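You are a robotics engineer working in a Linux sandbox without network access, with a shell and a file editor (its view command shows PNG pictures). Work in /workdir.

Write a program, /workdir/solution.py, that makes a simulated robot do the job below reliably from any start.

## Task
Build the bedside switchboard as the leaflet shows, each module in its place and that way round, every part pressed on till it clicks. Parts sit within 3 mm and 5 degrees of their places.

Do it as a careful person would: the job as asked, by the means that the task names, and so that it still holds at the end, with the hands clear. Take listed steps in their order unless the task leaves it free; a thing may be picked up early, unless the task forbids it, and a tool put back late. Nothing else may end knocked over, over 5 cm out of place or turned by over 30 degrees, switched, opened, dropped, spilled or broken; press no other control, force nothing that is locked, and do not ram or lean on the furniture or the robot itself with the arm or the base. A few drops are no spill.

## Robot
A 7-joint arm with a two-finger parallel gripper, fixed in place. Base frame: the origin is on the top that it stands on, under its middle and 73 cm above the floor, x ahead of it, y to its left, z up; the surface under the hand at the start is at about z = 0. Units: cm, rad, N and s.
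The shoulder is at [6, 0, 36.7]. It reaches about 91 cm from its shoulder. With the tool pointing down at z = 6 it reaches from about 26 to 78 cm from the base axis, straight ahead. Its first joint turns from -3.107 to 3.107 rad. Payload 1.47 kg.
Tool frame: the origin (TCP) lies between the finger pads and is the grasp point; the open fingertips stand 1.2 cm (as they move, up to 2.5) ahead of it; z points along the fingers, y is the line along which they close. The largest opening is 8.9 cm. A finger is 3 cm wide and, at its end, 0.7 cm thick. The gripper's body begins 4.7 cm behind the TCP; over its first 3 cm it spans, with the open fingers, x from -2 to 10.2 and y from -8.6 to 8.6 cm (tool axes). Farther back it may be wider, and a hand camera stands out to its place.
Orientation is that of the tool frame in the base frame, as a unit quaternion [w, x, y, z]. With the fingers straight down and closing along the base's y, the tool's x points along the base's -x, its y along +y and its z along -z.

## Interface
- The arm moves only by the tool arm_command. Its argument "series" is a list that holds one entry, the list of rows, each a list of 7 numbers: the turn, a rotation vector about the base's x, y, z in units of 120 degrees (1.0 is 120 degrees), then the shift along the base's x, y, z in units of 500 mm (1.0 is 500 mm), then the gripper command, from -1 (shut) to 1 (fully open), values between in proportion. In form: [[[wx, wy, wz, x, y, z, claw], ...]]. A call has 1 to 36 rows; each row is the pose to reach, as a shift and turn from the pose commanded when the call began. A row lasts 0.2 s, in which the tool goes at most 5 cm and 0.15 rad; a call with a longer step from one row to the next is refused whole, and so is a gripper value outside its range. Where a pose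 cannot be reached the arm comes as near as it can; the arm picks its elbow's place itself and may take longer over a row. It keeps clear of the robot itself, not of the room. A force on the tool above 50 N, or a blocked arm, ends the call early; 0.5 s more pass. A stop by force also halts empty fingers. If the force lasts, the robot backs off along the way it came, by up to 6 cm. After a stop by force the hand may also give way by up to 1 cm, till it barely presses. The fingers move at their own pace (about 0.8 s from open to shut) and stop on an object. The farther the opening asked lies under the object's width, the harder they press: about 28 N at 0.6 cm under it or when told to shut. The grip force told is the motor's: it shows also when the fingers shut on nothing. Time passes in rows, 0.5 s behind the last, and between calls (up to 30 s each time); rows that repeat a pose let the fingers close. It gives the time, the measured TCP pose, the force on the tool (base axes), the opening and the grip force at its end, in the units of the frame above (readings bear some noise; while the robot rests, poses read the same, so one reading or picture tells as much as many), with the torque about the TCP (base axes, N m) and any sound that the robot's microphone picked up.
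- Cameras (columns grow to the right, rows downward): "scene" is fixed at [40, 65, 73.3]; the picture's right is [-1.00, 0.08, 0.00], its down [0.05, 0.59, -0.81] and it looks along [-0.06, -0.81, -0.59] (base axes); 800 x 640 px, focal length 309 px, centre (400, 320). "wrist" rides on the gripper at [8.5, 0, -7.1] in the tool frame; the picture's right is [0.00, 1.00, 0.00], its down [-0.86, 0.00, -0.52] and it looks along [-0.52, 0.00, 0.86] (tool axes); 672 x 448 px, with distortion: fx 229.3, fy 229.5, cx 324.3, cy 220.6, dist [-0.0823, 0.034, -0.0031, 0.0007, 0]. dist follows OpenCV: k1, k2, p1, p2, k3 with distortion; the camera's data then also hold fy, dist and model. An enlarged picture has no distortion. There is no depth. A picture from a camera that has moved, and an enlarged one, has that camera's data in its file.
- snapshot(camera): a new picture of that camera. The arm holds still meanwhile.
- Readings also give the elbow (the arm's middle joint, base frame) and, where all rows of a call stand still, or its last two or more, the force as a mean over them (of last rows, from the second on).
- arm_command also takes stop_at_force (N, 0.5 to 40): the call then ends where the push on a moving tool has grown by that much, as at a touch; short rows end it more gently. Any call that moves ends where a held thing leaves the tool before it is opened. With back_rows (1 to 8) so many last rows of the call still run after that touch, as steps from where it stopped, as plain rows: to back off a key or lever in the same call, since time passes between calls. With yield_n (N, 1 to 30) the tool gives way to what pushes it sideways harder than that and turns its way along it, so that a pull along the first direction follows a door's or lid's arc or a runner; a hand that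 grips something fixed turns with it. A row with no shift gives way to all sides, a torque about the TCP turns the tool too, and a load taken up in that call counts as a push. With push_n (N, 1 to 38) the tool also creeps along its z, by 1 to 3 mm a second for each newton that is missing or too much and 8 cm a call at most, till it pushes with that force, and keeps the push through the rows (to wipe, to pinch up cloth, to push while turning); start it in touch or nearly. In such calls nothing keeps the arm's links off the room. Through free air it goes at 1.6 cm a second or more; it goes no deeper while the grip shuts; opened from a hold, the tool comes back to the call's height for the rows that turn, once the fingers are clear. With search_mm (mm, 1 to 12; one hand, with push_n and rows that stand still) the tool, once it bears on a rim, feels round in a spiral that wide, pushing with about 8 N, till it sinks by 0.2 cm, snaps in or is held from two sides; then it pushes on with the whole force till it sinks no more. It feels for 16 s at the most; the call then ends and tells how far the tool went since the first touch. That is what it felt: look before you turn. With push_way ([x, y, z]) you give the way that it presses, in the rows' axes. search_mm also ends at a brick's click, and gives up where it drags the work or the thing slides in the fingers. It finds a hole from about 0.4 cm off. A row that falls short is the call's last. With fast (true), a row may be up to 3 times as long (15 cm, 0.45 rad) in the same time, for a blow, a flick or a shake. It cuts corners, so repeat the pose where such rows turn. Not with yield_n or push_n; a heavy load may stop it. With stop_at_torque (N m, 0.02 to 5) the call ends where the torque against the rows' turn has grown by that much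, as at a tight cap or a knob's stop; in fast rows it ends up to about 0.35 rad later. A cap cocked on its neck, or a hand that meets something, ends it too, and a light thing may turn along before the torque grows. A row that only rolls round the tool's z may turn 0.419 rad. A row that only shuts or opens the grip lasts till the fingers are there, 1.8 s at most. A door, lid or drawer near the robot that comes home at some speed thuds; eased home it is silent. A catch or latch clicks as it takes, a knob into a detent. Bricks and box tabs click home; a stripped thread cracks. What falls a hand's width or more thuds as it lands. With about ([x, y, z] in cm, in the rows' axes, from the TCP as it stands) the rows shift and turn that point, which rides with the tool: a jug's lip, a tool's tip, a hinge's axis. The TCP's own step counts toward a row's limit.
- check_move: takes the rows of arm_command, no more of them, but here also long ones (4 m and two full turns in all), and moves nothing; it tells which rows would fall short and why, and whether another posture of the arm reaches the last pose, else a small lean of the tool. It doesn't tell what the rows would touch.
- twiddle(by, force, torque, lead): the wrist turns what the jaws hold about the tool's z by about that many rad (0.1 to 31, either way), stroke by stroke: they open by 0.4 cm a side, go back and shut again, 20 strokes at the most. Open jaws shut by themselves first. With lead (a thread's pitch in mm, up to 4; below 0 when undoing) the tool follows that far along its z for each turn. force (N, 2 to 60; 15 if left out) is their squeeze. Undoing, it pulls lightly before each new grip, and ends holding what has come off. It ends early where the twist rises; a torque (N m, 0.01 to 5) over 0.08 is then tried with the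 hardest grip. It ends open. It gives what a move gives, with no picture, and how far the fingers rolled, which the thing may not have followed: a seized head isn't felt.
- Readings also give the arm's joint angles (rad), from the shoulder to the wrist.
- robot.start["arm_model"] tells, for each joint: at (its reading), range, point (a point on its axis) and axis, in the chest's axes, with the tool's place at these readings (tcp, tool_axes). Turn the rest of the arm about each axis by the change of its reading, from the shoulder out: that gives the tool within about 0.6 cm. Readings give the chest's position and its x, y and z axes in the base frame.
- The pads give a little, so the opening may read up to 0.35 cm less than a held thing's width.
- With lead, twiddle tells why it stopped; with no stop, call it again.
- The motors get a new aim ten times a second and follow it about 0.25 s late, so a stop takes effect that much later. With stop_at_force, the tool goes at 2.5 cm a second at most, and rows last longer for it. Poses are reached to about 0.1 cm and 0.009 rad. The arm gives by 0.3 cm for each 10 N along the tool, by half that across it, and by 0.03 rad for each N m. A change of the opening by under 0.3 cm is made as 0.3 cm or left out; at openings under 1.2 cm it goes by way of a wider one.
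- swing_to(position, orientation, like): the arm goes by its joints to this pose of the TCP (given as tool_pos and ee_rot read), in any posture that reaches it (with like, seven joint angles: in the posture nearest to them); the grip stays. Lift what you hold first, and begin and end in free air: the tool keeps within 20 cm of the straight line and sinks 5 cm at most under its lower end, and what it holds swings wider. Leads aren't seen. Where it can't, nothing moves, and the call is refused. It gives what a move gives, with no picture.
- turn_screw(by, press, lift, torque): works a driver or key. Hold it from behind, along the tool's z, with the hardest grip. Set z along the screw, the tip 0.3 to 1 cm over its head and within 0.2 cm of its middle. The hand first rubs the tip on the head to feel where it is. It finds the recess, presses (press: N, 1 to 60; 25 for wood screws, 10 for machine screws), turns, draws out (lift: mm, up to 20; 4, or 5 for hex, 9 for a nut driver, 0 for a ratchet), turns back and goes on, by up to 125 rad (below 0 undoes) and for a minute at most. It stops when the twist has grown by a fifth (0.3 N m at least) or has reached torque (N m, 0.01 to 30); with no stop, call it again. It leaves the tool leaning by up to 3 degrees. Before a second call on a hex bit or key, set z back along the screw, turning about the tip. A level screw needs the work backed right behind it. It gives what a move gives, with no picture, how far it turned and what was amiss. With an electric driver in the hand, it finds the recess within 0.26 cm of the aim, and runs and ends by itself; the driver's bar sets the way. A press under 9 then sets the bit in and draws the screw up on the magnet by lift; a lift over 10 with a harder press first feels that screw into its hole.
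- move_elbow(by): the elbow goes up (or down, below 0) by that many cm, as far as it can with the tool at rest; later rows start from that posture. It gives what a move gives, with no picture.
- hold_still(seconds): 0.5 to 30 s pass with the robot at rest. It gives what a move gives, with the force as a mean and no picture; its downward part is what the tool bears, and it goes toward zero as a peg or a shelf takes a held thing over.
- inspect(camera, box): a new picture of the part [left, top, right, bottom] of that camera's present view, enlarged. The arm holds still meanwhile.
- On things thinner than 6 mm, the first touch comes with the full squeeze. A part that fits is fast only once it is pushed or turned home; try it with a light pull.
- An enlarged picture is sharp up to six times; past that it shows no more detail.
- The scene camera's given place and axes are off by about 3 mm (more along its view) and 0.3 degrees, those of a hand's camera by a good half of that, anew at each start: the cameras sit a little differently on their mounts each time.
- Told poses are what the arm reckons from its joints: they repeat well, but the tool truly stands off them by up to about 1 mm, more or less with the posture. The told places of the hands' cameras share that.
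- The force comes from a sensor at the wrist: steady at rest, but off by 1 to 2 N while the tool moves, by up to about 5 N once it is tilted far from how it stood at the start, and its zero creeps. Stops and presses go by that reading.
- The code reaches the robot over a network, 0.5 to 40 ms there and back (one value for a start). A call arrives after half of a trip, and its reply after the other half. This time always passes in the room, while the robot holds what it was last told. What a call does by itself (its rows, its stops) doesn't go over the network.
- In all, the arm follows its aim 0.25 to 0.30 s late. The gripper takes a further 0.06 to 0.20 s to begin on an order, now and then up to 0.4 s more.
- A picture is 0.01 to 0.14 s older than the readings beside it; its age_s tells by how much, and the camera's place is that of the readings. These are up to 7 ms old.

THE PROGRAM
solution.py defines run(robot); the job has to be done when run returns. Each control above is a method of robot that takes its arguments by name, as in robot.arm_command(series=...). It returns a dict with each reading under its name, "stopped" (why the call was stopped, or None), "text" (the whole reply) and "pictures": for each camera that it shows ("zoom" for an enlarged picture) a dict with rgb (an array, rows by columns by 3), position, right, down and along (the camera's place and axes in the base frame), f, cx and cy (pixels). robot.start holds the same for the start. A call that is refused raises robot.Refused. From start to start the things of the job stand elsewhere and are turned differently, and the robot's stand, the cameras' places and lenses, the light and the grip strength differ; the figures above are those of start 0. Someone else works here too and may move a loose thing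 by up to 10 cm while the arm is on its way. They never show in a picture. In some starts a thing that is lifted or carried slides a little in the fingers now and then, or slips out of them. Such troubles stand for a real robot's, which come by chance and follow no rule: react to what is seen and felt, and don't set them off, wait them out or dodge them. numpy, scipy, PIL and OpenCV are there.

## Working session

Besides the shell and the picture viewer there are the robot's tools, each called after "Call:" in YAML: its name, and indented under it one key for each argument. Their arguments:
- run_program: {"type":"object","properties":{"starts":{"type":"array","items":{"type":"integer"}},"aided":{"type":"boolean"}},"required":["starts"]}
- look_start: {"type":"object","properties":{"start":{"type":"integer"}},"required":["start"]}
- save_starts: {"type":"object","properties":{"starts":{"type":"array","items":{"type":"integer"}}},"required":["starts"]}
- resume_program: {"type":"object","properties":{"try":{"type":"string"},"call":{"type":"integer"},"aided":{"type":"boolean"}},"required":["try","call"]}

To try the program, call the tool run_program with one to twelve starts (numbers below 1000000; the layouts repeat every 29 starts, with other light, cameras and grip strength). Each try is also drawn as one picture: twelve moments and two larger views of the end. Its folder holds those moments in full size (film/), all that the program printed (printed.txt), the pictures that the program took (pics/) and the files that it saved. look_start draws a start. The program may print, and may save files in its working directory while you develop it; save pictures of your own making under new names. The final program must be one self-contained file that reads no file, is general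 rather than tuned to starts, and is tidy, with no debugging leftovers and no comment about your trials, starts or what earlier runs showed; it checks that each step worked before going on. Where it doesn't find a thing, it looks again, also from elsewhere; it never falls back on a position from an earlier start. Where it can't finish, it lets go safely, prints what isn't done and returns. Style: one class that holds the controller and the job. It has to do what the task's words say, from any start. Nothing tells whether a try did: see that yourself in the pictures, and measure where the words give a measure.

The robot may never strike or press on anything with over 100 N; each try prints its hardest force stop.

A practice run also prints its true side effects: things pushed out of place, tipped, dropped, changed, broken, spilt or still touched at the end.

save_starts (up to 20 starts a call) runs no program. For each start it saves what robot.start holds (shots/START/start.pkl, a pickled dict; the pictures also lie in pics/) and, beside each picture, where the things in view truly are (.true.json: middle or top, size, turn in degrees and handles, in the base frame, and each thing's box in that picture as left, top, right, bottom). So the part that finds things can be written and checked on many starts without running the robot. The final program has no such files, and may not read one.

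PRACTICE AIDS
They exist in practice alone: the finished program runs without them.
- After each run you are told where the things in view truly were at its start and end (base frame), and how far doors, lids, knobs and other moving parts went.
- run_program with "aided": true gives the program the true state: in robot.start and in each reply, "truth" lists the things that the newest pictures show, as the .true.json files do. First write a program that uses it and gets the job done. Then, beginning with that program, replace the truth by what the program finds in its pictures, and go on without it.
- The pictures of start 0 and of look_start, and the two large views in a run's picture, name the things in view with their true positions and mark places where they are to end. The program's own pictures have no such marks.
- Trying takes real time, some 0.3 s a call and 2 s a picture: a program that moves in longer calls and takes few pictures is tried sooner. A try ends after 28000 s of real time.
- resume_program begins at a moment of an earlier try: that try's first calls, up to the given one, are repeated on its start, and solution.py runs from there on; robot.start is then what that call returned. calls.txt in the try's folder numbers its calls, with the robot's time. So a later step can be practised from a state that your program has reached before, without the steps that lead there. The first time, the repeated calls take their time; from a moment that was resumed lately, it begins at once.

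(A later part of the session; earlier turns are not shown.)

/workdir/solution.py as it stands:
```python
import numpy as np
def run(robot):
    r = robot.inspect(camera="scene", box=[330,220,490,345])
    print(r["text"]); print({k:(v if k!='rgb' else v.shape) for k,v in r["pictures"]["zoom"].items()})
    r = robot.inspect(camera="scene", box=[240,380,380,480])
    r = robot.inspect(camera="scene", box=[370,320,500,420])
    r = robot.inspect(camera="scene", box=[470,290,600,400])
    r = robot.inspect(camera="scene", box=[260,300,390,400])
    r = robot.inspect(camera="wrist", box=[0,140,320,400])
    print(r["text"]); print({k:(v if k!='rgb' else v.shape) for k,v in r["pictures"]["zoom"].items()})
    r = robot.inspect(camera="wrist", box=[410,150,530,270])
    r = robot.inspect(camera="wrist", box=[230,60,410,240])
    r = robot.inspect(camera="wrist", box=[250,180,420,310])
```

```bash
cd /workdir; cat > summ.py <<'EOF'
import json,glob,pickle,numpy as np,sys
for s in map(int,sys.argv[1:]):
    t=json.load(open(f'/workdir/shots/{s}/pics/000_scene.true.json'))['things']
    d=pickle.load(open(f'shots/{s}/start.pkl','rb'))
    c=[x for x in t if x['name']=='surface case']
    if not c or 'size' not in c[0]:
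        print('---',s,'nocase',t[-2:]); 
        c=dict([x for x in t if x['name']=='cover plate'][0]); a=np.radians(c['yaw']); c['centre']=list(np.array(c['centre'])+[-27*np.cos(a)-3*np.sin(a),-27*np.sin(a)+3*np.cos(a),0])
    else: c=c[0]
    a=np.radians(c['yaw']); R=np.array([[np.cos(a),np.sin(a)],[-np.sin(a),np.cos(a)]])
    print('---',s,'case',np.round(c['centre'],1),c['yaw'],'tool',d['tool_pos'],'cam',d['pictures']['scene']['position'], d['pictures']['scene']['f'], len(t))
    o=[]
    for x in t:
        if x is c: continue
        if 'size' not in x: print('   NOSIZE',x); continue
        p=R@(np.array(x['centre'][:2])-c['centre'][:2])
        o.append('%s(%.0f,%.0f,%.1f|r%.0f|y%.0f t%d)'%(x['name'][:3],p[0],p[1],x['centre'][2],np.hypot(*x['centre'][:2]),(x['yaw']-c['yaw']+180)%360-180,x['tilt']))
    print('  ',' '.join(o))
EOF
python3 summ.py $(seq 3 19)
```

```text
--- 3 nocase [{'name': 'small knob', 'centre': [19.9, 12.7, 2.5], 'size': [1.9, 1.9, 1.5], 'yaw': 78.0, 'tilt': 0, 'foot_top_z': [1.7, 3.2], 'box': [413, 298, 425, 312]}, {'name': 'green cloth', 'centre': [59.4, 46.4, 1.9], 'corners': [[55.6, 39.7, 0.1], [63.6, 38.5, 1.7], [63.1, 56.3, 0.1], [54.3, 56.1, 0.1]], 'top_z': 6.5, 'own_corners': [[61.7, 46.2, 0.1], [62.9, 38.2, 3.1], [53.4, 43.7, 0.2], [63.1, 56.3, 0.1]], 'lies_open': 0.22, 'box': [66, 438, 179, 597]}]
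--- 3 case [33.5  5.5  2.5] -90.0 tool [44.23, 29.94, 28.35] cam [22.   50.   57.31] 365.8 16
   NOSIZE {'name': 'green cloth', 'centre': [59.4, 46.4, 1.9], 'corners': [[55.6, 39.7, 0.1], [63.6, 38.5, 1.7], [63.1, 56.3, 0.1], [54.3, 56.1, 0.1]], 'top_z': 6.5, 'own_corners': [[61.7, 46.2, 0.1], [62.9, 38.2, 3.1], [53.4, 43.7, 0.2], [63.1, 56.3, 0.1]], 'lies_open': 0.22, 'box': [66, 438, 179, 597]}
   gri(-28,-11,2.4|r41|y-80 t0) ind(-42,12,2.1|r66|y176 t83) whi(-44,4,1.8|r62|y156 t0) whi(16,9,2.8|r44|y28 t87) whi(26,9,2.8|r48|y53 t87) whi(-7,12,2.8|r47|y34 t87) dim(0,13,3.9|r47|y0 t0) fan(-13,-0,2.8|r38|y167 t87) thr(5,15,3.4|r48|y-180 t0) red(37,10,2.8|r53|y26 t87) cha(-30,16,2.8|r60|y-177 t87) bla(-21,7,2.8|r48|y133 t87) cov(27,-3,2.5|r37|y0 t0) sma(7,-16,0.9|r17|y2 t90) sma(-7,-14,2.5|r24|y168 t0)
--- 4 nocase [{'name': 'small knob', 'centre': [29.1, 7.3, 2.5], 'size': [1.9, 1.9, 1.5], 'yaw': 144.0, 'tilt': 0, 'foot_top_z': [1.7, 3.2], 'box': [432, 336, 441, 346]}, {'name': 'switchboard leaflet', 'centre': [59.8, -22.7, 13.3], 'size': [42.0, 19.3, 26.5], 'yaw': -134.0, 'tilt': 0, 'foot_top_z': [0.0, 26.5], 'box': [185, 141, 388, 325]}]
--- 4 case [38.2 -2.1  2.5] -135.0 tool [45.34, -9.44, 30.04] cam [40.  50.  73.3] 365.2 16
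   gri(-31,-11,2.4|r59|y83 t0) ind(-43,6,1.9|r77|y173 t88) whi(-31,11,2.8|r69|y-156 t87) whi(14,12,2.8|r42|y-117 t87) whi(44,1,1.8|r35|y11 t180) whi(-6,13,3.5|r52|y0 t0) dim(7,12,2.8|r45|y-20 t87) fan(-20,12,2.8|r61|y89 t87) thr(21,13,3.4|r42|y0 t0) red(35,9,2.8|r39|y144 t87) cha(-26,16,2.8|r68|y-176 t87) bla(-13,3,2.8|r50|y-26 t87) cov(27,-3,2.5|r26|y0 t0) sma(-14,-13,2.5|r43|y-161 t0) sma(-0,-13,2.5|r30|y-81 t0) swi(-1,30,13.3|r64|y1 t0)
--- 5 case [ 35.5 -33.    4.5] 180.0 tool [33.44, -23.88, 33.67] cam [  5.   -50.    73.31] 306.0 16
   gri(-28,-7,2.4|r69|y-90 t0) ind(-24,16,2.8|r78|y22 t87) whi(-40,8,2.8|r86|y122 t87) whi(12,14,3.5|r52|y0 t0) whi(44,17,1.1|r51|y-91 t87) whi(16,11,2.8|r48|y-179 t87) dim(-16,-4,2.8|r59|y-106 t87) fan(-18,8,2.8|r67|y36 t87) thr(22,14,3.4|r49|y0 t0) red(30,14,2.8|r47|y99 t87) cha(-13,-11,2.8|r53|y-175 t87) bla(2,14,2.8|r57|y-122 t87) cov(27,-2,2.5|r32|y0 t0) sma(3,-21,0.9|r35|y167 t87) sma(2,-10,2.5|r41|y-6 t0)
--- 6 case [44.9 -1.8  4.5] -135.0 tool [35.69, -18.71, 30.51] cam [40.   65.   73.31] 338.6 16
   gri(-31,-8,2.4|r66|y107 t0) ind(-17,-7,2.8|r55|y167 t87) whi(-28,20,2.1|r78|y95 t107) whi(14,11,2.8|r47|y-56 t87) whi(32,20,2.1|r53|y90 t67) whi(-5,14,2.8|r59|y107 t87) dim(6,12,2.8|r52|y176 t87) fan(-20,9,2.8|r65|y74 t87) thr(21,13,3.4|r47|y0 t0) red(44,14,1.1|r49|y55 t87) cha(-40,13,2.8|r85|y-180 t85) bla(-13,15,2.8|r65|y54 t87) cov(27,-3,2.5|r31|y0 t0) sma(-17,-15,0.8|r51|y-175 t0) sma(9,-13,2.5|r30|y-83 t0)
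--- 7 case [ 33.  -14.5   4.5] -90.0 tool [33.53, -23.64, 26.69] cam [22.  65.  73.3] 342.0 16
   gri(-35,-7,2.4|r33|y-118 t0) ind(-33,10,2.8|r47|y56 t87) whi(-43,17,2.0|r57|y-180 t98) whi(15,14,2.8|r55|y68 t87) whi(43,6,2.1|r69|y6 t102) whi(-21,16,2.8|r49|y151 t87) dim(6,12,2.8|r50|y142 t87) fan(-16,9,2.8|r42|y83 t87) thr(22,13,3.4|r59|y0 t0) red(47,16,1.1|r79|y-172 t87) cha(-19,-16,2.0|r17|y-97 t97) bla(-4,13,2.8|r47|y-167 t87) cov(27,-3,2.5|r52|y0 t0) sma(-8,-12,2.5|r22|y-77 t0) sma(9,-13,2.5|r31|y39 t0)
--- 8 case [40.7  6.   4.5] -45.0 tool [33.06, 13.3, 32.67] cam [ 5.  65.  73.3] 324.8 16
   gri(-34,2,2.4|r36|y-180 t0) ind(-39,13,2.8|r48|y122 t87) whi(-39,19,1.9|r54|y90 t136) whi(12,14,3.5|r59|y0 t0) whi(43,13,1.1|r82|y-18 t87) whi(-7,13,2.8|r49|y-62 t87) dim(-19,14,2.8|r47|y115 t87) fan(5,12,2.8|r54|y-42 t87) thr(21,10,3.4|r63|y-89 t0) red(35,10,2.8|r73|y146 t87) cha(-24,13,3.4|r46|y0 t0) bla(-12,13,3.4|r48|y0 t0) cov(27,-2,2.5|r60|y0 t0) sma(-12,-10,2.5|r26|y8 t0) sma(2,-13,2.5|r34|y144 t0)
--- 9 case [40.7  6.   4.5] -45.0 tool [43.81, 10.12, 34.88] cam [ 5.  50.  73.3] 369.6 16
   gri(-39,-3,2.4|r33|y17 t0) ind(-42,11,2.3|r47|y-175 t107) whi(-37,17,2.8|r51|y-155 t87) whi(5,15,2.8|r57|y-141 t87) whi(43,12,2.1|r81|y0 t73) whi(-6,14,3.5|r50|y0 t0) dim(-14,7,2.8|r41|y-150 t87) fan(-18,14,3.9|r47|y0 t0) thr(21,10,3.4|r62|y-14 t0) red(33,21,1.8|r79|y108 t180) cha(-24,13,3.4|r46|y0 t0) bla(-12,13,3.4|r48|y0 t0) cov(27,-2,2.5|r60|y0 t0) sma(-19,-15,0.9|r18|y-170 t87) sma(3,-13,2.5|r34|y48 t0)
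--- 10 case [48.4  1.8  4.5] -135.0 tool [44.23, 13.76, 31.77] cam [22.  50.  57.3] 325.2 16
   gri(-31,-8,2.4|r71|y35 t0) ind(-35,9,2.8|r82|y-101 t87) whi(-31,15,2.8|r83|y57 t87) whi(16,16,2.8|r53|y162 t87) whi(29,10,2.8|r43|y-143 t87) whi(-16,-1,2.8|r60|y171 t87) dim(6,15,2.8|r56|y-15 t87) fan(-15,14,2.8|r69|y-175 t87) thr(21,14,3.4|r49|y0 t0) red(43,17,1.7|r50|y-21 t124) cha(-42,8,2.2|r88|y-175 t109) bla(-14,7,2.8|r64|y-173 t87) cov(27,-2,2.5|r32|y0 t0) sma(-10,-11,2.5|r50|y-40 t0) sma(7,-13,2.5|r35|y88 t0)
--- 11 nocase [{'name': 'small knob', 'centre': [17.7, 10.8, 0.8], 'size': [1.9, 1.9, 1.5], 'yaw': 143.0, 'tilt': 0, 'foot_top_z': [0.0, 1.5], 'box': [518, 385, 530, 397]}, {'name': 'switchboard leaflet', 'centre': [62.9, 13.5, 13.3], 'size': [42.0, 19.3, 26.5], 'yaw': -90.0, 'tilt': 0, 'foot_top_z': [0.0, 26.5], 'box': [286, 157, 469, 332]}]
--- 11 case [33.5 15.5  2.5] -90.0 tool [45.42, -9.03, 32.24] cam [ 5.  50.  57.3] 313.2 16
   gri(-24,-9,2.4|r46|y-65 t0) ind(-42,16,2.3|r76|y176 t60) whi(-44,9,1.1|r73|y-102 t87) whi(12,14,2.8|r48|y-62 t87) whi(37,14,2.8|r52|y-98 t87) whi(5,14,2.8|r49|y-148 t87) dim(-7,12,2.8|r50|y29 t87) fan(-15,7,2.8|r50|y-65 t87) thr(20,9,3.4|r43|y-76 t0) red(45,11,1.1|r54|y-97 t87) cha(-26,15,2.8|r64|y-143 t87) bla(-12,13,3.4|r54|y0 t0) cov(27,-3,2.5|r33|y0 t0) sma(-7,-13,2.5|r30|y-9 t0) sma(5,-16,0.8|r21|y-127 t0) swi(2,29,13.3|r64|y0 t0)
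--- 12 case [44.9 -1.8  4.5] -135.0 tool [41.85, -16.72, 34.47] cam [40.  50.  57.3] 326.1 16
   gri(-30,-8,2.4|r65|y143 t0) ind(-25,13,2.8|r72|y-7 t87) whi(-14,-12,2.8|r49|y-161 t87) whi(15,16,2.8|r51|y-75 t87) whi(42,5,2.2|r39|y-5 t104) whi(-6,14,3.5|r59|y0 t0) dim(-14,-3,2.8|r53|y163 t87) fan(6,13,2.8|r52|y-180 t87) thr(21,13,3.4|r47|y0 t0) red(37,19,2.1|r53|y90 t113) cha(-45,14,1.7|r89|y-173 t0) bla(-17,14,2.8|r67|y144 t87) cov(27,-3,2.5|r31|y0 t0) sma(4,-19,0.8|r30|y-123 t180) sma(-7,-10,2.5|r44|y-177 t0)
--- 13 case [ 33.  -14.5   4.5] -90.0 tool [37.82, 10.22, 36.6] cam [  5.   -50.    73.31] 315.5 16
   gri(-28,1,2.4|r37|y171 t0) ind(-30,24,1.1|r59|y-96 t87) whi(-44,7,1.1|r50|y138 t87) whi(12,14,3.5|r54|y0 t0) whi(32,20,2.0|r71|y90 t69) whi(-21,16,2.8|r49|y71 t87) dim(5,15,2.8|r52|y125 t87) fan(-2,12,2.8|r47|y-169 t87) thr(21,10,3.4|r56|y37 t0) red(39,20,2.1|r75|y90 t68) cha(-46,16,1.7|r59|y178 t0) bla(-14,1,2.8|r34|y-161 t87) cov(27,-3,2.5|r52|y0 t0) sma(-19,-13,2.5|r21|y-28 t0) sma(5,-15,0.8|r26|y122 t0)
--- 14 nocase [{'name': 'small knob', 'centre': [29.2, 9.3, 2.5], 'size': [1.9, 1.9, 1.5], 'yaw': -108.0, 'tilt': 0, 'foot_top_z': [1.7, 3.2], 'box': [365, 309, 374, 319]}, {'name': 'switchboard leaflet', 'centre': [65.4, -16.2, 13.3], 'size': [42.0, 19.3, 26.5], 'yaw': -136.0, 'tilt': 0, 'foot_top_z': [0.0, 26.5], 'box': [48, 144, 290, 354]}]
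--- 14 case [45.2  5.   2.5] -135.0 tool [45.53, -8.4, 29.87] cam [40.  65.  73.3] 380.3 16
   gri(-30,-8,2.4|r69|y-63 t0) ind(-38,9,2.8|r82|y-179 t87) whi(-43,16,2.1|r90|y173 t96) whi(8,12,2.8|r49|y-58 t87) whi(30,11,2.8|r40|y-74 t87) whi(-22,8,2.8|r68|y-68 t87) dim(-6,14,2.8|r59|y5 t87) fan(-15,4,2.8|r59|y-176 t87) thr(20,10,3.4|r41|y-63 t0) red(34,17,2.8|r45|y-48 t87) cha(-28,14,2.8|r76|y-123 t87) bla(-15,13,2.8|r66|y135 t87) cov(27,-3,2.5|r27|y0 t0) sma(2,-13,2.5|r37|y-84 t0) sma(8,-14,2.5|r31|y27 t0) swi(1,29,13.3|r67|y-1 t0)
--- 15 case [44.9  5.3  4.5] -135.0 tool [46.25, 1.97, 29.29] cam [40.  65.  57.3] 321.0 16
   gri(-29,-11,2.4|r67|y120 t0) ind(-39,10,2.8|r84|y24 t87) whi(-17,16,2.8|r69|y-93 t87) whi(15,12,2.8|r45|y-126 t87) whi(45,13,1.1|r42|y-35 t87) whi(-6,12,2.8|r57|y171 t87) dim(9,11,2.8|r47|y76 t87) fan(-20,9,2.8|r67|y-59 t87) thr(22,14,3.4|r44|y0 t0) red(37,17,2.8|r45|y-149 t87) cha(-28,22,1.7|r81|y75 t180) bla(-12,14,3.4|r63|y0 t0) cov(27,-3,2.5|r27|y0 t0) sma(0,-10,2.5|r40|y160 t0) sma(5,-14,2.5|r33|y13 t0)
--- 16 case [ 30.5 -33.    4.5] 180.0 tool [45.33, -9.4, 29.29] cam [  5.  -50.   73.3] 301.3 16
   gri(-27,-8,2.4|r63|y-74 t0) ind(-31,8,2.8|r74|y-69 t87) whi(-25,13,2.8|r72|y-75 t87) whi(12,14,3.5|r50|y0 t0) whi(25,20,2.1|r53|y96 t103) whi(7,15,2.8|r53|y88 t87) dim(-4,14,2.8|r58|y-67 t87) fan(-18,9,2.8|r64|y133 t87) thr(19,13,3.4|r47|y-114 t0) red(31,12,2.8|r45|y149 t87) cha(-43,6,2.0|r83|y-162 t83) bla(-12,13,3.4|r63|y0 t0) cov(27,-2,2.5|r31|y0 t0) sma(8,-17,0.9|r28|y122 t87) sma(-9,-18,0.8|r43|y1 t180)
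--- 17 nocase [{'name': 'small knob', 'centre': [20.8, -11.9, 2.5], 'size': [1.9, 1.9, 1.5], 'yaw': -145.0, 'tilt': 0, 'foot_top_z': [1.7, 3.2], 'box': [348, 275, 355, 283]}, {'name': 'switchboard leaflet', 'centre': [63.1, -15.4, 13.3], 'size': [42.0, 19.3, 26.5], 'yaw': -90.0, 'tilt': 0, 'foot_top_z': [0.0, 26.5], 'box': [97, 185, 244, 375]}]
--- 17 case [ 33.5 -14.5   2.5] -90.0 tool [45.53, -8.36, 32.47] cam [22.  50.  73.3] 299.4 16
   gri(-37,-5,2.4|r36|y83 t0) ind(-40,10,2.8|r50|y80 t87) whi(-28,10,2.8|r45|y-21 t87) whi(12,13,3.5|r54|y0 t0) whi(45,18,1.1|r79|y44 t87) whi(7,12,2.8|r50|y-47 t87) dim(0,13,3.9|r49|y0 t0) fan(-16,3,2.8|r37|y63 t87) thr(19,9,3.4|r55|y-139 t0) red(32,19,2.1|r70|y96 t84) cha(-43,16,2.1|r57|y-180 t79) bla(-12,13,3.4|r47|y0 t0) cov(27,-3,2.5|r52|y0 t0) sma(8,-14,2.5|r29|y45 t0) sma(-3,-13,2.5|r24|y-55 t0) swi(1,30,13.3|r65|y0 t0)
--- 18 case [41.4 -5.3  4.5] -135.0 tool [45.67, -7.63, 36.36] cam [ 22.  -50.   73.3] 365.5 16
   gri(-30,-11,2.4|r60|y17 t0) ind(-44,15,1.9|r84|y-157 t84) whi(-44,6,1.1|r80|y51 t87) whi(7,13,2.8|r50|y-123 t87) whi(44,13,1.1|r50|y-97 t87) whi(-6,14,3.5|r56|y0 t0) dim(-1,12,2.8|r52|y-78 t87) fan(-18,13,3.9|r64|y0 t0) thr(19,10,3.4|r44|y-158 t0) red(29,13,2.8|r46|y-88 t87) cha(-14,-11,2.8|r46|y-157 t87) bla(-14,1,2.8|r52|y179 t87) cov(27,-3,2.5|r31|y0 t0) sma(-23,8,2.5|r63|y-50 t0) sma(5,-16,0.9|r27|y-6 t87)
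--- 19 nocase [{'name': 'small knob', 'centre': [21.1, 7.9, 2.5], 'size': [1.9, 1.9, 1.5], 'yaw': -127.0, 'tilt': 0, 'foot_top_z': [1.7, 3.2], 'box': [383, 268, 390, 276]}, {'name': 'switchboard leaflet', 'centre': [62.0, 15.5, 13.3], 'size': [42.0, 19.3, 26.5], 'yaw': -90.0, 'tilt': 0, 'foot_top_z': [0.0, 26.5], 'box': [73, 172, 286, 385]}]
--- 19 case [33.5 15.5  2.5] -90.0 tool [46.2, -2.33, 29.22] cam [22.   65.   57.31] 268.1 16
   gri(-26,-8,2.4|r48|y20 t0) ind(-34,16,2.8|r70|y-3 t87) whi(-30,9,2.8|r62|y46 t87) whi(12,13,3.5|r47|y0 t0) whi(44,8,1.1|r51|y-41 t87) whi(-6,11,2.8|r49|y98 t87) dim(2,15,2.8|r51|y124 t87) fan(-14,14,2.8|r56|y-11 t87) thr(20,12,3.4|r46|y-109 t0) red(40,19,1.9|r58|y79 t133) cha(-42,11,2.1|r73|y-174 t92) bla(-18,6,2.8|r52|y75 t87) cov(27,-3,2.5|r33|y0 t0) sma(-7,-14,2.5|r30|y-120 t0) sma(8,-12,2.5|r23|y-37 t0) swi(0,28,13.3|r64|y0 t0)
```

```bash
cd /workdir
python3 - <<'EOF'
import json,pickle,numpy as np,cv2
ims=[]
for s in range(20):
    d=pickle.load(open(f'shots/{s}/start.pkl','rb'))
    im=d['pictures']['scene']['rgb']
    im=cv2.resize(im[100:560,50:750],(490,322),interpolation=cv2.INTER_AREA).copy()
    cv2.putText(im,str(s),(5,20),0,0.7,(255,255,0),2)
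    ims.append(im)
for k in range(2):
    l=ims[k*10:k*10+10]+[np.zeros_like(ims[0])]*2
    M=np.vstack([np.hstack(l[i*3:i*3+3]) for i in range(4)])
    cv2.imwrite(f'/tmp/m{k}.jpg',M[:,:,::-1],[1,90])
rs=[]
for s in range(20):
    t=json.load(open(f'/workdir/shots/{s}/pics/000_scene.true.json'))['things']
    for x in t:
        if 'module' in x['name'] or 'knob' in x['name']:
            p=np.array(x['centre']); D=np.linalg.norm(p-[6,0,36.7]); r=np.hypot(p[0]-6,p[1])
            if D>84 or r<20: print(s,x['name'],x['centre'],'D %.1f r %.1f'%(D,r),x['tilt'],x['foot_top_z'])
EOF
pip list 2>/dev/null | head -50; free -g; which gcc g++ cc
```

```text
0 white switch module [85.3, 18.9, 1.9] D 88.6 r 81.5 92 [0.0, 3.9]
2 small knob [17.6, 5.1, 0.8] D 38.1 r 12.7 0 [0.0, 1.5]
3 small knob [17.1, -1.7, 0.9] D 37.5 r 11.2 90 [-0.4, 2.2]
3 small knob [19.9, 12.7, 2.5] D 39.0 r 18.8 0 [1.7, 3.2]
5 white switch module [75.2, -40.7, 2.8] D 87.1 r 80.3 87 [1.6, 4.0]
6 charger module [82.9, 17.4, 2.8] D 85.8 r 78.8 85 [1.5, 4.0]
7 charger module [17.0, 4.1, 2.0] D 36.6 r 11.7 97 [0.0, 4.1]
7 small knob [21.4, -6.4, 2.5] D 38.0 r 16.7 0 [1.7, 3.2]
8 white switch module [80.5, -15.6, 1.1] D 84.0 r 76.1 87 [-0.1, 2.3]
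9 small knob [16.3, 8.6, 0.9] D 38.2 r 13.4 87 [-0.4, 2.2]
10 charger module [83.8, 26.3, 2.2] D 89.1 r 82.1 109 [0.0, 4.4]
11 small knob [17.7, 10.8, 0.8] D 39.3 r 15.9 0 [0.0, 1.5]
12 charger module [86.5, 20.0, 1.7] D 90.0 r 82.9 0 [0.0, 3.3]
13 small knob [20.1, 4.1, 2.5] D 37.2 r 14.7 0 [1.7, 3.2]
14 white switch module [86.8, 23.9, 2.1] D 91.1 r 84.3 96 [0.0, 4.2]
15 indicator module [80.0, 25.7, 2.8] D 85.4 r 78.3 87 [1.6, 4.0]
16 charger module [73.7, -38.7, 2.0] D 85.4 r 78.0 83 [-0.2, 4.2]
17 small knob [20.8, -11.9, 2.5] D 39.1 r 19.0 0 [1.7, 3.2]
18 indicator module [82.9, 14.8, 1.9] D 85.7 r 78.3 84 [-0.2, 3.9]
19 small knob [21.1, 7.9, 2.5] D 38.2 r 17.0 0 [1.7, 3.2]
               total        used        free      shared  buff/cache   available
Mem:               3           0           3           0           0           3
Swap:              0           0           0which: no gcc in (/usr/local/sbin:/usr/local/bin:/usr/sbin:/usr/bin:/sbin:/bin)
which: no g++ in (/usr/local/sbin:/usr/local/bin:/usr/sbin:/usr/bin:/sbin:/bin)
which: no cc in (/usr/local/sbin:/usr/local/bin:/usr/sbin:/usr/bin:/sbin:/bin)
```

View /tmp/m0.jpg

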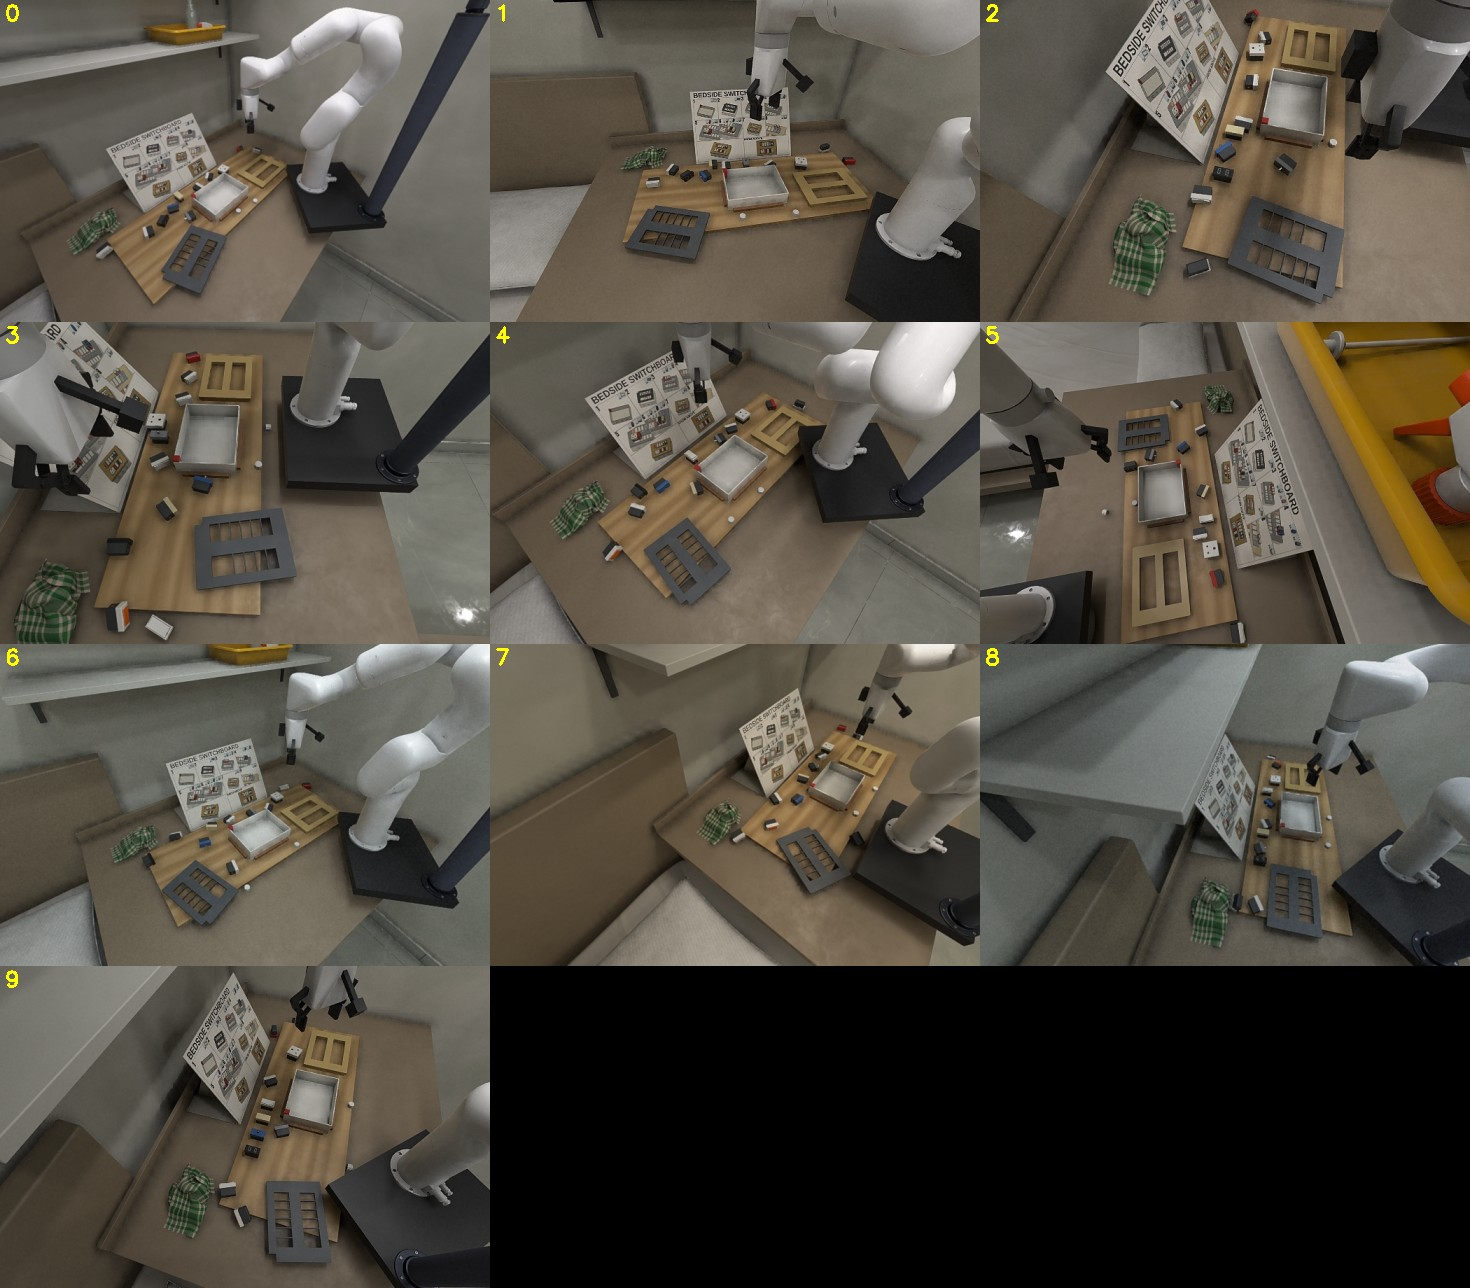

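```bash
mkdir -p /workdir/dev; cd /workdir; cat > dev/base0.py <<'EOF'
import numpy as np, pickle
from scipy.spatial.transform import Rotation as Rot
def rot(v): return Rot.from_rotvec(v).as_matrix()
def rlog(R): return Rot.from_matrix(R).as_rotvec()
def qmat(q): return Rot.from_quat([q[1],q[2],q[3],q[0]]).as_matrix()
def matq(R):
    q=Rot.from_matrix(R).as_quat(); return [float(q[3]),float(q[0]),float(q[1]),float(q[2])]
DOWN=np.diag([-1.,1,-1])
def down(yaw,pitch=0.):
    # yaw: heading in which the camera looks; pitch>0: fingers point forward (camera low)
    return rot([0,0,yaw])@rot([0,-pitch,0])@DOWN
class B:
    def __init__(s,robot):
        s.r=robot; s.g=1.; s.take(robot.start); s.n=0
    def take(s,d):
        s.d=d
        if 'tool_pos' in d:
            s.p=np.array(d['tool_pos']); s.R=qmat(d['ee_rot']); s.q=np.array(d['joint angles'])
        return d
    def go(s,p=None,R=None,g=None,step=4.,rstep=0.13,hold=0,**kw):
        p=s.p if p is None else np.array(p,float); R=s.R if R is None else R
        if g is not None: s.g=g
        while True:
            dp=p-s.p; w=rlog(R@s.R.T)
            k=min(1,45/max(1e-9,np.abs(dp).max()),2.0/max(1e-9,np.abs(w).max()))
            n=int(max(1,np.ceil(np.linalg.norm(dp*k)/step),np.ceil(np.linalg.norm(w*k)/rstep)))
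            if n>36-hold: k*=(36-hold)/n; n=36-hold
            rows=[[*map(float,w*k*min(i,n)/n/np.radians(120)),*map(float,dp*k*min(i,n)/n/50),float(s.g)] for i in range(1,n+1+hold)]
            d=s.take(s.r.arm_command(series=[rows],**kw))
            if k==1 or d['stopped'] or np.linalg.norm(p-s.p)>np.linalg.norm(dp)+1e-3: return d
    def zoom(s,P,half,cam='wrist'):
        c=s.snap(cam)
        v=np.array(P)-c['position']; z=v@c['along']
        x,y=v@c['right']/z,v@c['down']/z
        if cam=='wrist':
            r2=x*x+y*y; k=1+c['dist'][0]*r2+c['dist'][1]*r2*r2; x*=k;y*=k
        u,w=c['f']*x+c['cx'],c['f']*y+c['cy']; h=c['f']*half/z
        H,W=c['rgb'].shape[:2]
        hw=h*W/H
        box=[max(0,u-hw),max(0,w-h),min(W,u+hw),min(H,w+h)]
        return s.r.inspect(camera=cam,box=[int(b) for b in box])['pictures']['zoom']
    def snap(s,cam='wrist'):
        return s.r.snapshot(camera=cam)['pictures'][cam]
    def look(s,P,dist,yaw,elev=np.pi/2):
        # camera optical axis through P
        R=down(yaw,np.pi/2-elev-0.5425)
        al=R@np.array([-0.5164,0,0.8564])
        return s.go(np.array(P)-al*dist-R@np.array([8.5,0,-7.1]),R)
EOF
cat dev/base0.py > solution.py; cat >> solution.py <<'EOF'
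def run(robot):
    b=B(robot)
    T=robot.start['truth']; print(type(T), T if not isinstance(T,list) else T[0])
    d=b.go(b.p+[0,0,1]); print(d['text']); print(d.keys(), d['pictures'].keys())
    d=robot.move_elbow(by=20); print(d['text']); b.take(d)
    yaw=np.radians(-45)
    L=np.array([48.4,1.8,0])+29.5*np.array([np.cos(yaw),np.sin(yaw),0])+[0,0,13.3]
    d=b.look(L,32,yaw,np.radians(45)); print(d['text'])
    b.snap()
    for box in ([170,90,330,197],[320,90,480,197],[170,170,330,277],[320,170,480,277],[170,230,330,337],[320,230,480,337]):
        robot.inspect(camera='wrist',box=box)
    d=b.look([48.4,1.8,5],30,0,np.radians(80)); print(d['text'])
    b.zoom([48.4,1.8,5],13)
    b.zoom(b.p,5,'scene')
    b.zoom(b.p+[0,0,8],14,'scene')
EOF
```

```text
(no output)
```

Call:
run_program:
  starts: [1]
  aided: true

```text
start 1: the program ran to its end; ended at 7 s after 17 calls; force stops 0; side effects: none; picture: runs/004_start1/film.png
truly, at the start (base frame, cm): grid frame middle [59.2, 30.2, 2.4], turned -154.0 degrees; indicator module middle [79.5, 11.8, 2.8], turned -160.0 degrees; white switch module middle [79.7, 20.6, 2.8], turned -45.0 degrees; white switch module middle [49.9, -13.3, 2.8], turned 169.0 degrees; white switch module middle [36.3, -40.8, 1.8], turned -28.0 degrees; white switch module middle [63.8, -2.2, 2.8], turned -138.0 degrees; dimmer module middle [58.0, -7.8, 3.9], turned -135.0 degrees; fan regulator module middle [67.0, 7.0, 2.8], turned -112.0 degrees; three-pin module middle [40.2, -21.1, 3.4], turned 27.0 degrees; red switch module middle [24.9, -38.1, 1.1], turned -53.0 degrees; charger module middle [72.7, 10.7, 2.8], turned -1.0 degrees; blank module middle [68.9, -0.3, 2.8], turned -135.0 degrees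; cover plate middle [27.6, -15.6, 2.5], turned -135.0 degrees; small knob middle [44.7, 13.8, 2.5], turned 26.0 degrees; small knob middle [31.9, 2.8, 2.5], turned -153.0 degrees; surface case middle [48.4, 1.8, 4.5], turned -135.0 degrees
truly, at the end (base frame, cm): grid frame middle [59.2, 30.2, 2.4], turned -154.0 degrees; indicator module middle [79.5, 11.8, 2.8], turned -160.0 degrees; white switch module middle [79.7, 20.6, 2.8], turned -45.0 degrees; white switch module middle [49.9, -13.3, 2.8], turned 169.0 degrees; white switch module middle [36.3, -40.8, 1.8], turned -28.0 degrees; white switch module middle [63.8, -2.2, 2.8], turned -138.0 degrees; dimmer module middle [58.0, -7.8, 3.9], turned -135.0 degrees; fan regulator module middle [67.0, 7.0, 2.8], turned -112.0 degrees; three-pin module middle [40.2, -21.1, 3.4], turned 27.0 degrees; red switch module middle [24.9, -38.1, 1.1], turned -53.0 degrees; charger module middle [72.7, 10.7, 2.8], turned -1.0 degrees; blank module middle [68.9, -0.3, 2.8], turned -135.0 degrees; cover plate middle [27.6, -15.6, 2.5], turned -135.0 degrees; small knob middle [44.7, 13.8, 2.5], turned 26.0 degrees; small knob middle [31.9, 2.8, 2.5], turned -153.0 degrees; surface case middle [48.4, 1.8, 4.5], turned -135.0 degrees
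<class 'list'> {'name': 'grid frame', 'centre': [59.2, 30.2, 2.4], 'size': [20.0, 15.0, 1.4], 'yaw': -154.0, 'tilt': 0, 'foot_top_z': [1.7, 3.1]}
time: 0.8
tool_pos: [46.23, 2.24, 35.13]
ee_rot: [0.001, 0.0, 1.0, 0.0]
ft_force: [0.2, 0.2, -0.1]
wrist_torque: [-0.04, 0.04, 0.0]
gripper_width: 8.87
gripper_force: 0.1
joint angles: [1.578, 1.056, -2.023, 2.14, 0.902, 1.623, 2.44]
elbow: [10.5, 24.4, 53.11]
joints allow a turn about the tool's z of: [0.698, -6.109]
chest position: [-0.02, -0.02, 36.69]
chest axes: [[1.0, 0.0, 0.0], [0.0, 1.0, 0.0], [0.0, 0.0, 1.0]]
dict_keys(['stopped', 'text', 'time', 'tool_pos', 'ee_rot', 'ft_force', 'wrist_torque', 'gripper_width', 'gripper_force', 'joint angles', 'elbow', "joints allow a turn about the tool's z of", 'chest position', 'chest axes', 'truth', 'pictures']) dict_keys([])
time: 2.4
tool_pos: [46.24, 2.21, 35.06]
ee_rot: [0.0, 0.0, 1.0, 0.0]
ft_force: [0.5, 0.2, -0.5]
wrist_torque: [-0.02, 0.07, -0.01]
gripper_width: 8.87
gripper_force: 0.1
joint angles: [2.402, 0.323, -2.426, 2.217, 0.227, 1.182, 3.004]
elbow: [4.2, 6.31, 65.7]
out of reach, approached as far as the arm can: row 1
chest position: [-0.02, -0.02, 36.69]
chest axes: [[1.0, 0.0, 0.0], [0.0, 1.0, 0.0], [0.0, 0.0, 1.0]]
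time: 4.5
tool_pos: [60.33, -10.13, 31.1]
ee_rot: [0.113, 0.379, 0.917, -0.047]
ft_force: [0.3, 0.4, -0.6]
wrist_torque: [-0.07, 0.03, -0.01]
gripper_width: 8.87
gripper_force: 0.0
joint angles: [1.054, 1.21, -1.761, 1.871, 1.189, 1.393, 3.06]
elbow: [23.89, 20.99, 48.0]
joints allow a turn about the tool's z of: [0.0, -6.283]
chest position: [-0.02, -0.02, 36.69]
chest axes: [[1.0, 0.0, 0.0], [0.0, 1.0, 0.0], [0.0, 0.0, 1.0]]
time: 6.8
tool_pos: [48.53, 1.86, 24.84]
ee_rot: [-0.185, 0.002, 0.983, 0.0]
ft_force: [0.4, 0.3, -0.4]
wrist_torque: [-0.03, 0.07, 0.0]
gripper_width: 8.87
gripper_force: 0.1
joint angles: [1.194, 1.065, -1.585, 1.873, 0.857, 1.735, 2.492]
elbow: [20.29, 21.9, 51.01]
joints allow a turn about the tool's z of: [0.698, -6.109]
chest position: [-0.02, -0.02, 36.69]
chest axes: [[1.0, 0.0, 0.0], [0.0, 1.0, 0.0], [0.0, 0.0, 1.0]]
```

```bash
cd /workdir; ls runs/004_start1/pics/*.png; cat > dev/mont.py <<'EOF'
import sys,cv2,numpy as np
# mont.py out cols width files...
out,cols,w=sys.argv[1],int(sys.argv[2]),int(sys.argv[3]); fs=sys.argv[4:]
ims=[]
for f in fs:
    im=cv2.imread(f); h=int(w*2/3); s=min(w/im.shape[1],h/im.shape[0])
    im=cv2.resize(im,None,fx=s,fy=s,interpolation=cv2.INTER_AREA); c=np.zeros((h,w,3),np.uint8); c[:min(h,im.shape[0]),:min(w,im.shape[1])]=im[:h,:w]
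    cv2.putText(c,f.split('/')[-1][:-4],(3,14),0,0.45,(0,255,255),1); ims.append(c)
while len(ims)%cols: ims.append(ims[0]*0)
cv2.imwrite(out,np.vstack([np.hstack(ims[i:i+cols]) for i in range(0,len(ims),cols)]),[1,92])
EOF
python3 dev/mont.py /tmp/a.jpg 2 672 $(ls runs/004_start1/pics/*zoom.png | head -6);  python3 dev/mont.py /tmp/b.jpg 2 672 $(ls runs/004_start1/pics/*zoom.png | tail -3) $(ls runs/004_start1/pics/*wrist.png | tail -1)
```

```text
runs/004_start1/pics/000_scene.png
runs/004_start1/pics/000_wrist.png
runs/004_start1/pics/004_wrist.png
runs/004_start1/pics/005_zoom.png
runs/004_start1/pics/006_zoom.png
runs/004_start1/pics/007_zoom.png
runs/004_start1/pics/008_zoom.png
runs/004_start1/pics/009_zoom.png
runs/004_start1/pics/010_zoom.png
runs/004_start1/pics/013_wrist.png
runs/004_start1/pics/014_zoom.png
runs/004_start1/pics/015_scene.png
runs/004_start1/pics/016_zoom.png
runs/004_start1/pics/017_scene.png
runs/004_start1/pics/018_zoom.png
```

View /tmp/a.jpg

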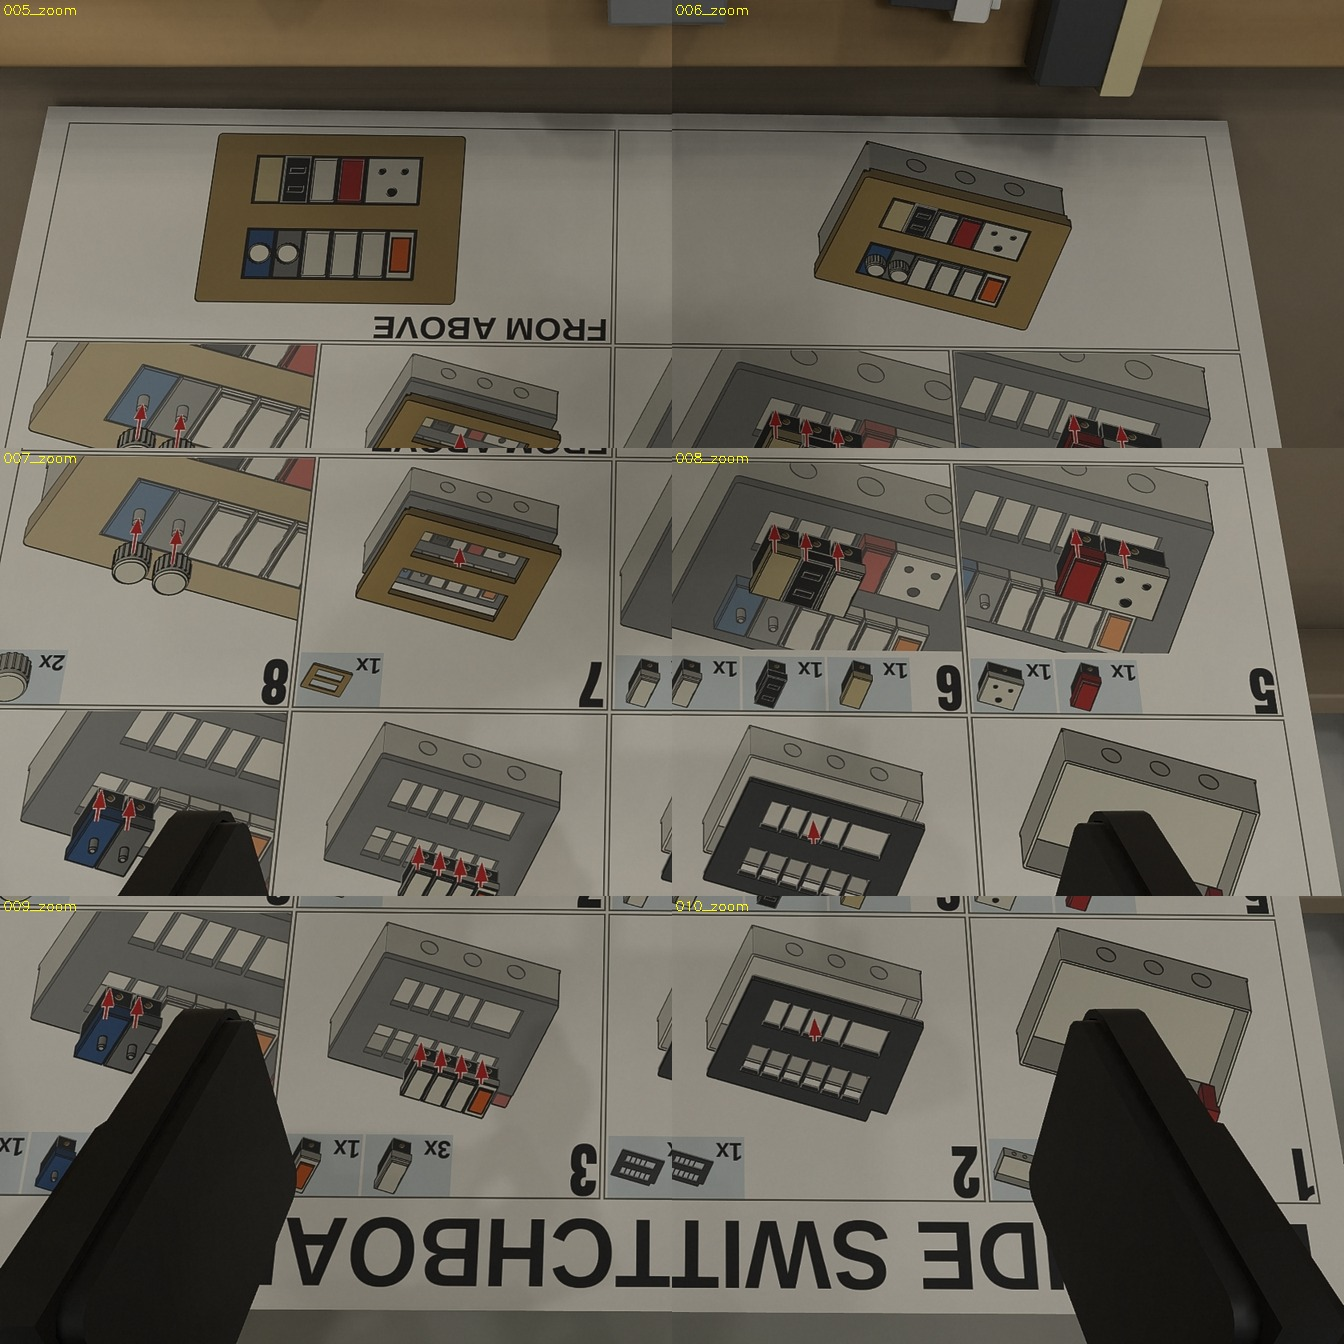

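View /tmp/b.jpg

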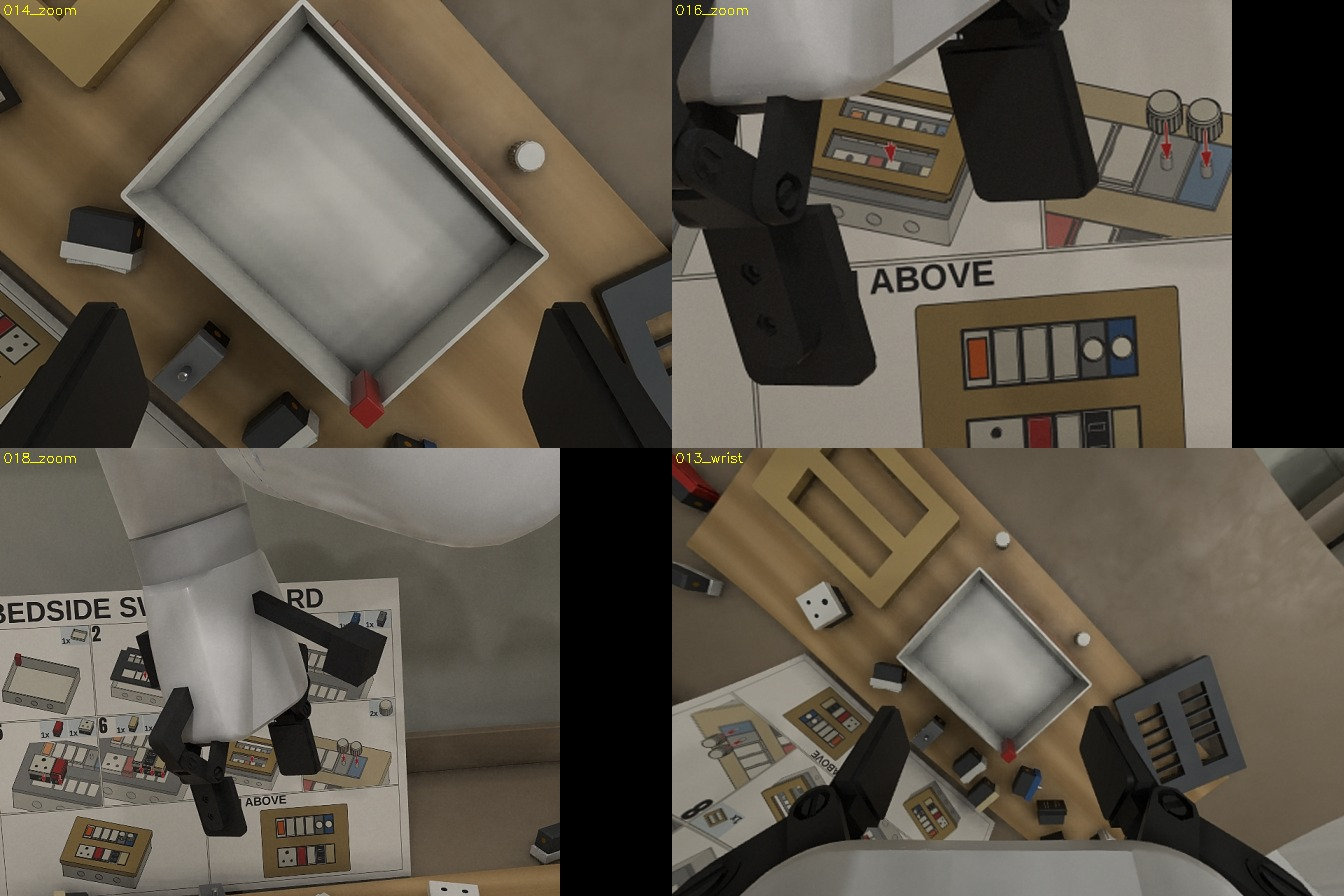

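```bash
cd /workdir
python3 - <<'EOF'
import pickle,numpy as np,json
def ray(s,u,v):
    d=pickle.load(open(f'shots/{s}/start.pkl','rb')); c=d['pictures']['scene']
    t=json.load(open(f'/workdir/shots/{s}/pics/000_scene.true.json'))['things']
    k=[x for x in t if x['name']=='surface case'][0]; a=np.radians(k['yaw']); R=np.array([[np.cos(a),np.sin(a),0],[-np.sin(a),np.cos(a),0],[0,0,1]])
    o=R@(c['position']-[*k['centre'][:2],0]); r=R@(c['along']+c['right']*(u-c['cx'])/c['f']+c['down']*(v-c['cy'])/c['f'])
    return o,r
def yz(l):
    A=[];b=[]
    for s,u,v in l:
        o,r=ray(s,u,v); n=np.array([r[2],-r[1]]); n/=np.linalg.norm(n); A.append(n); b.append(n@o[1:])
    p=np.linalg.lstsq(np.array(A),np.array(b),rcond=None)[0]
    print(p,np.array(A)@p-b,[ (lambda o,r:(o+r*(p[0]-o[1])/r[1])[0])(*ray(*x)) for x in l])
yz([(0,421,153),(0,5,226),(1,117,99),(1,430,99),(8,50+(1182-980)/0.7,100+(821-644)/0.7)])
def onz(s,u,v,z):
    o,r=ray(s,u,v); return np.round(o+r*(z-o[2])/r[2],1)
print('board',onz(0,270,533,1.7),onz(0,205,450,1.7),onz(1,241,444,1.7),onz(1,269,343,1.7))
print('table back',onz(1,230,290,0),onz(1,545,283,0),'left',onz(1,50,630,0),onz(1,170,350,0),'front',onz(1,400,630,0),onz(1,620,580,0))
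print('leaflet',onz(1,345,335,0),onz(1,480,324,0))
for s in (0,1,5,12):
    m=pickle.load(open(f'shots/{s}/start.pkl','rb'))['arm_model']
    from scipy.spatial.transform import Rotation as Rot
    P=np.array(m['point']+[m['tcp']]);A=np.array(m['axis']);T=np.array(m['tool_axes']).T
    for i in range(6,-1,-1):
        R=Rot.from_rotvec(-A[i]/np.linalg.norm(A[i])*m['at'][i]).as_matrix()
        P[i+1:]=(P[i+1:]-P[i])@R.T+P[i];A[i+1:]=A[i+1:]@R.T;T=R@T
    np.set_printoptions(suppress=True,precision=2)
    print(P.T,A.T,T,sep='\n')
    if s: break
EOF
```

```text
[23.11611929 57.16454773] [-0.27498202  0.48191471 -0.07973032 -0.1070921  -0.04282214] [np.float64(54.379445536763136), np.float64(-47.24564805467026), np.float64(-55.94681446424147), np.float64(2.343931647277083), np.float64(-54.271658946495684)]
board [-41.6 -14.3   1.7] [-42.3  14.5   1.7] [-41.3 -13.4   1.7] [-41.7  17.9   1.7]
table back [-62.4  53.6   0. ] [54.8 41.1  0. ] left [-60.  -36.9   0. ] [-69.3  21.1   0. ] front [-14.1 -43.9   0. ] [ 18.6 -43.5  -0. ]
leaflet [-20.8  20.5   0. ] [20.9 19.7  0. ]
[[ 6.    6.    6.   11.25  3.5   3.5  -4.1  -4.11]
 [ 0.    0.   -0.01  0.   -0.   -0.    0.    0.  ]
 [ 0.    0.   29.3  29.3  63.55 63.55 73.25 88.23]]
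[[ 0. -0.  0. -0.  0. -0.  0.]
 [ 0.  1.  0.  1. -0.  1. -0.]
 [ 1.  0.  1.  0.  1.  0.  1.]]
[[-1.  0.  0.]
 [-0. -1. -0.]
 [ 0. -0.  1.]]
[[ 6.    6.    5.99 11.24  3.48  3.48 -4.12 -4.12]
 [ 0.    0.   -0.    0.    0.    0.    0.    0.  ]
 [ 0.    0.   29.3  29.3  63.55 63.55 73.25 88.23]]
[[ 0. -0. -0. -0. -0.  0. -0.]
 [ 0.  1. -0.  1. -0.  1. -0.]
 [ 1.  0.  1.  0.  1.  0.  1.]]
[[-1. -0. -0.]
 [ 0. -1. -0.]
 [-0. -0.  1.]]
```

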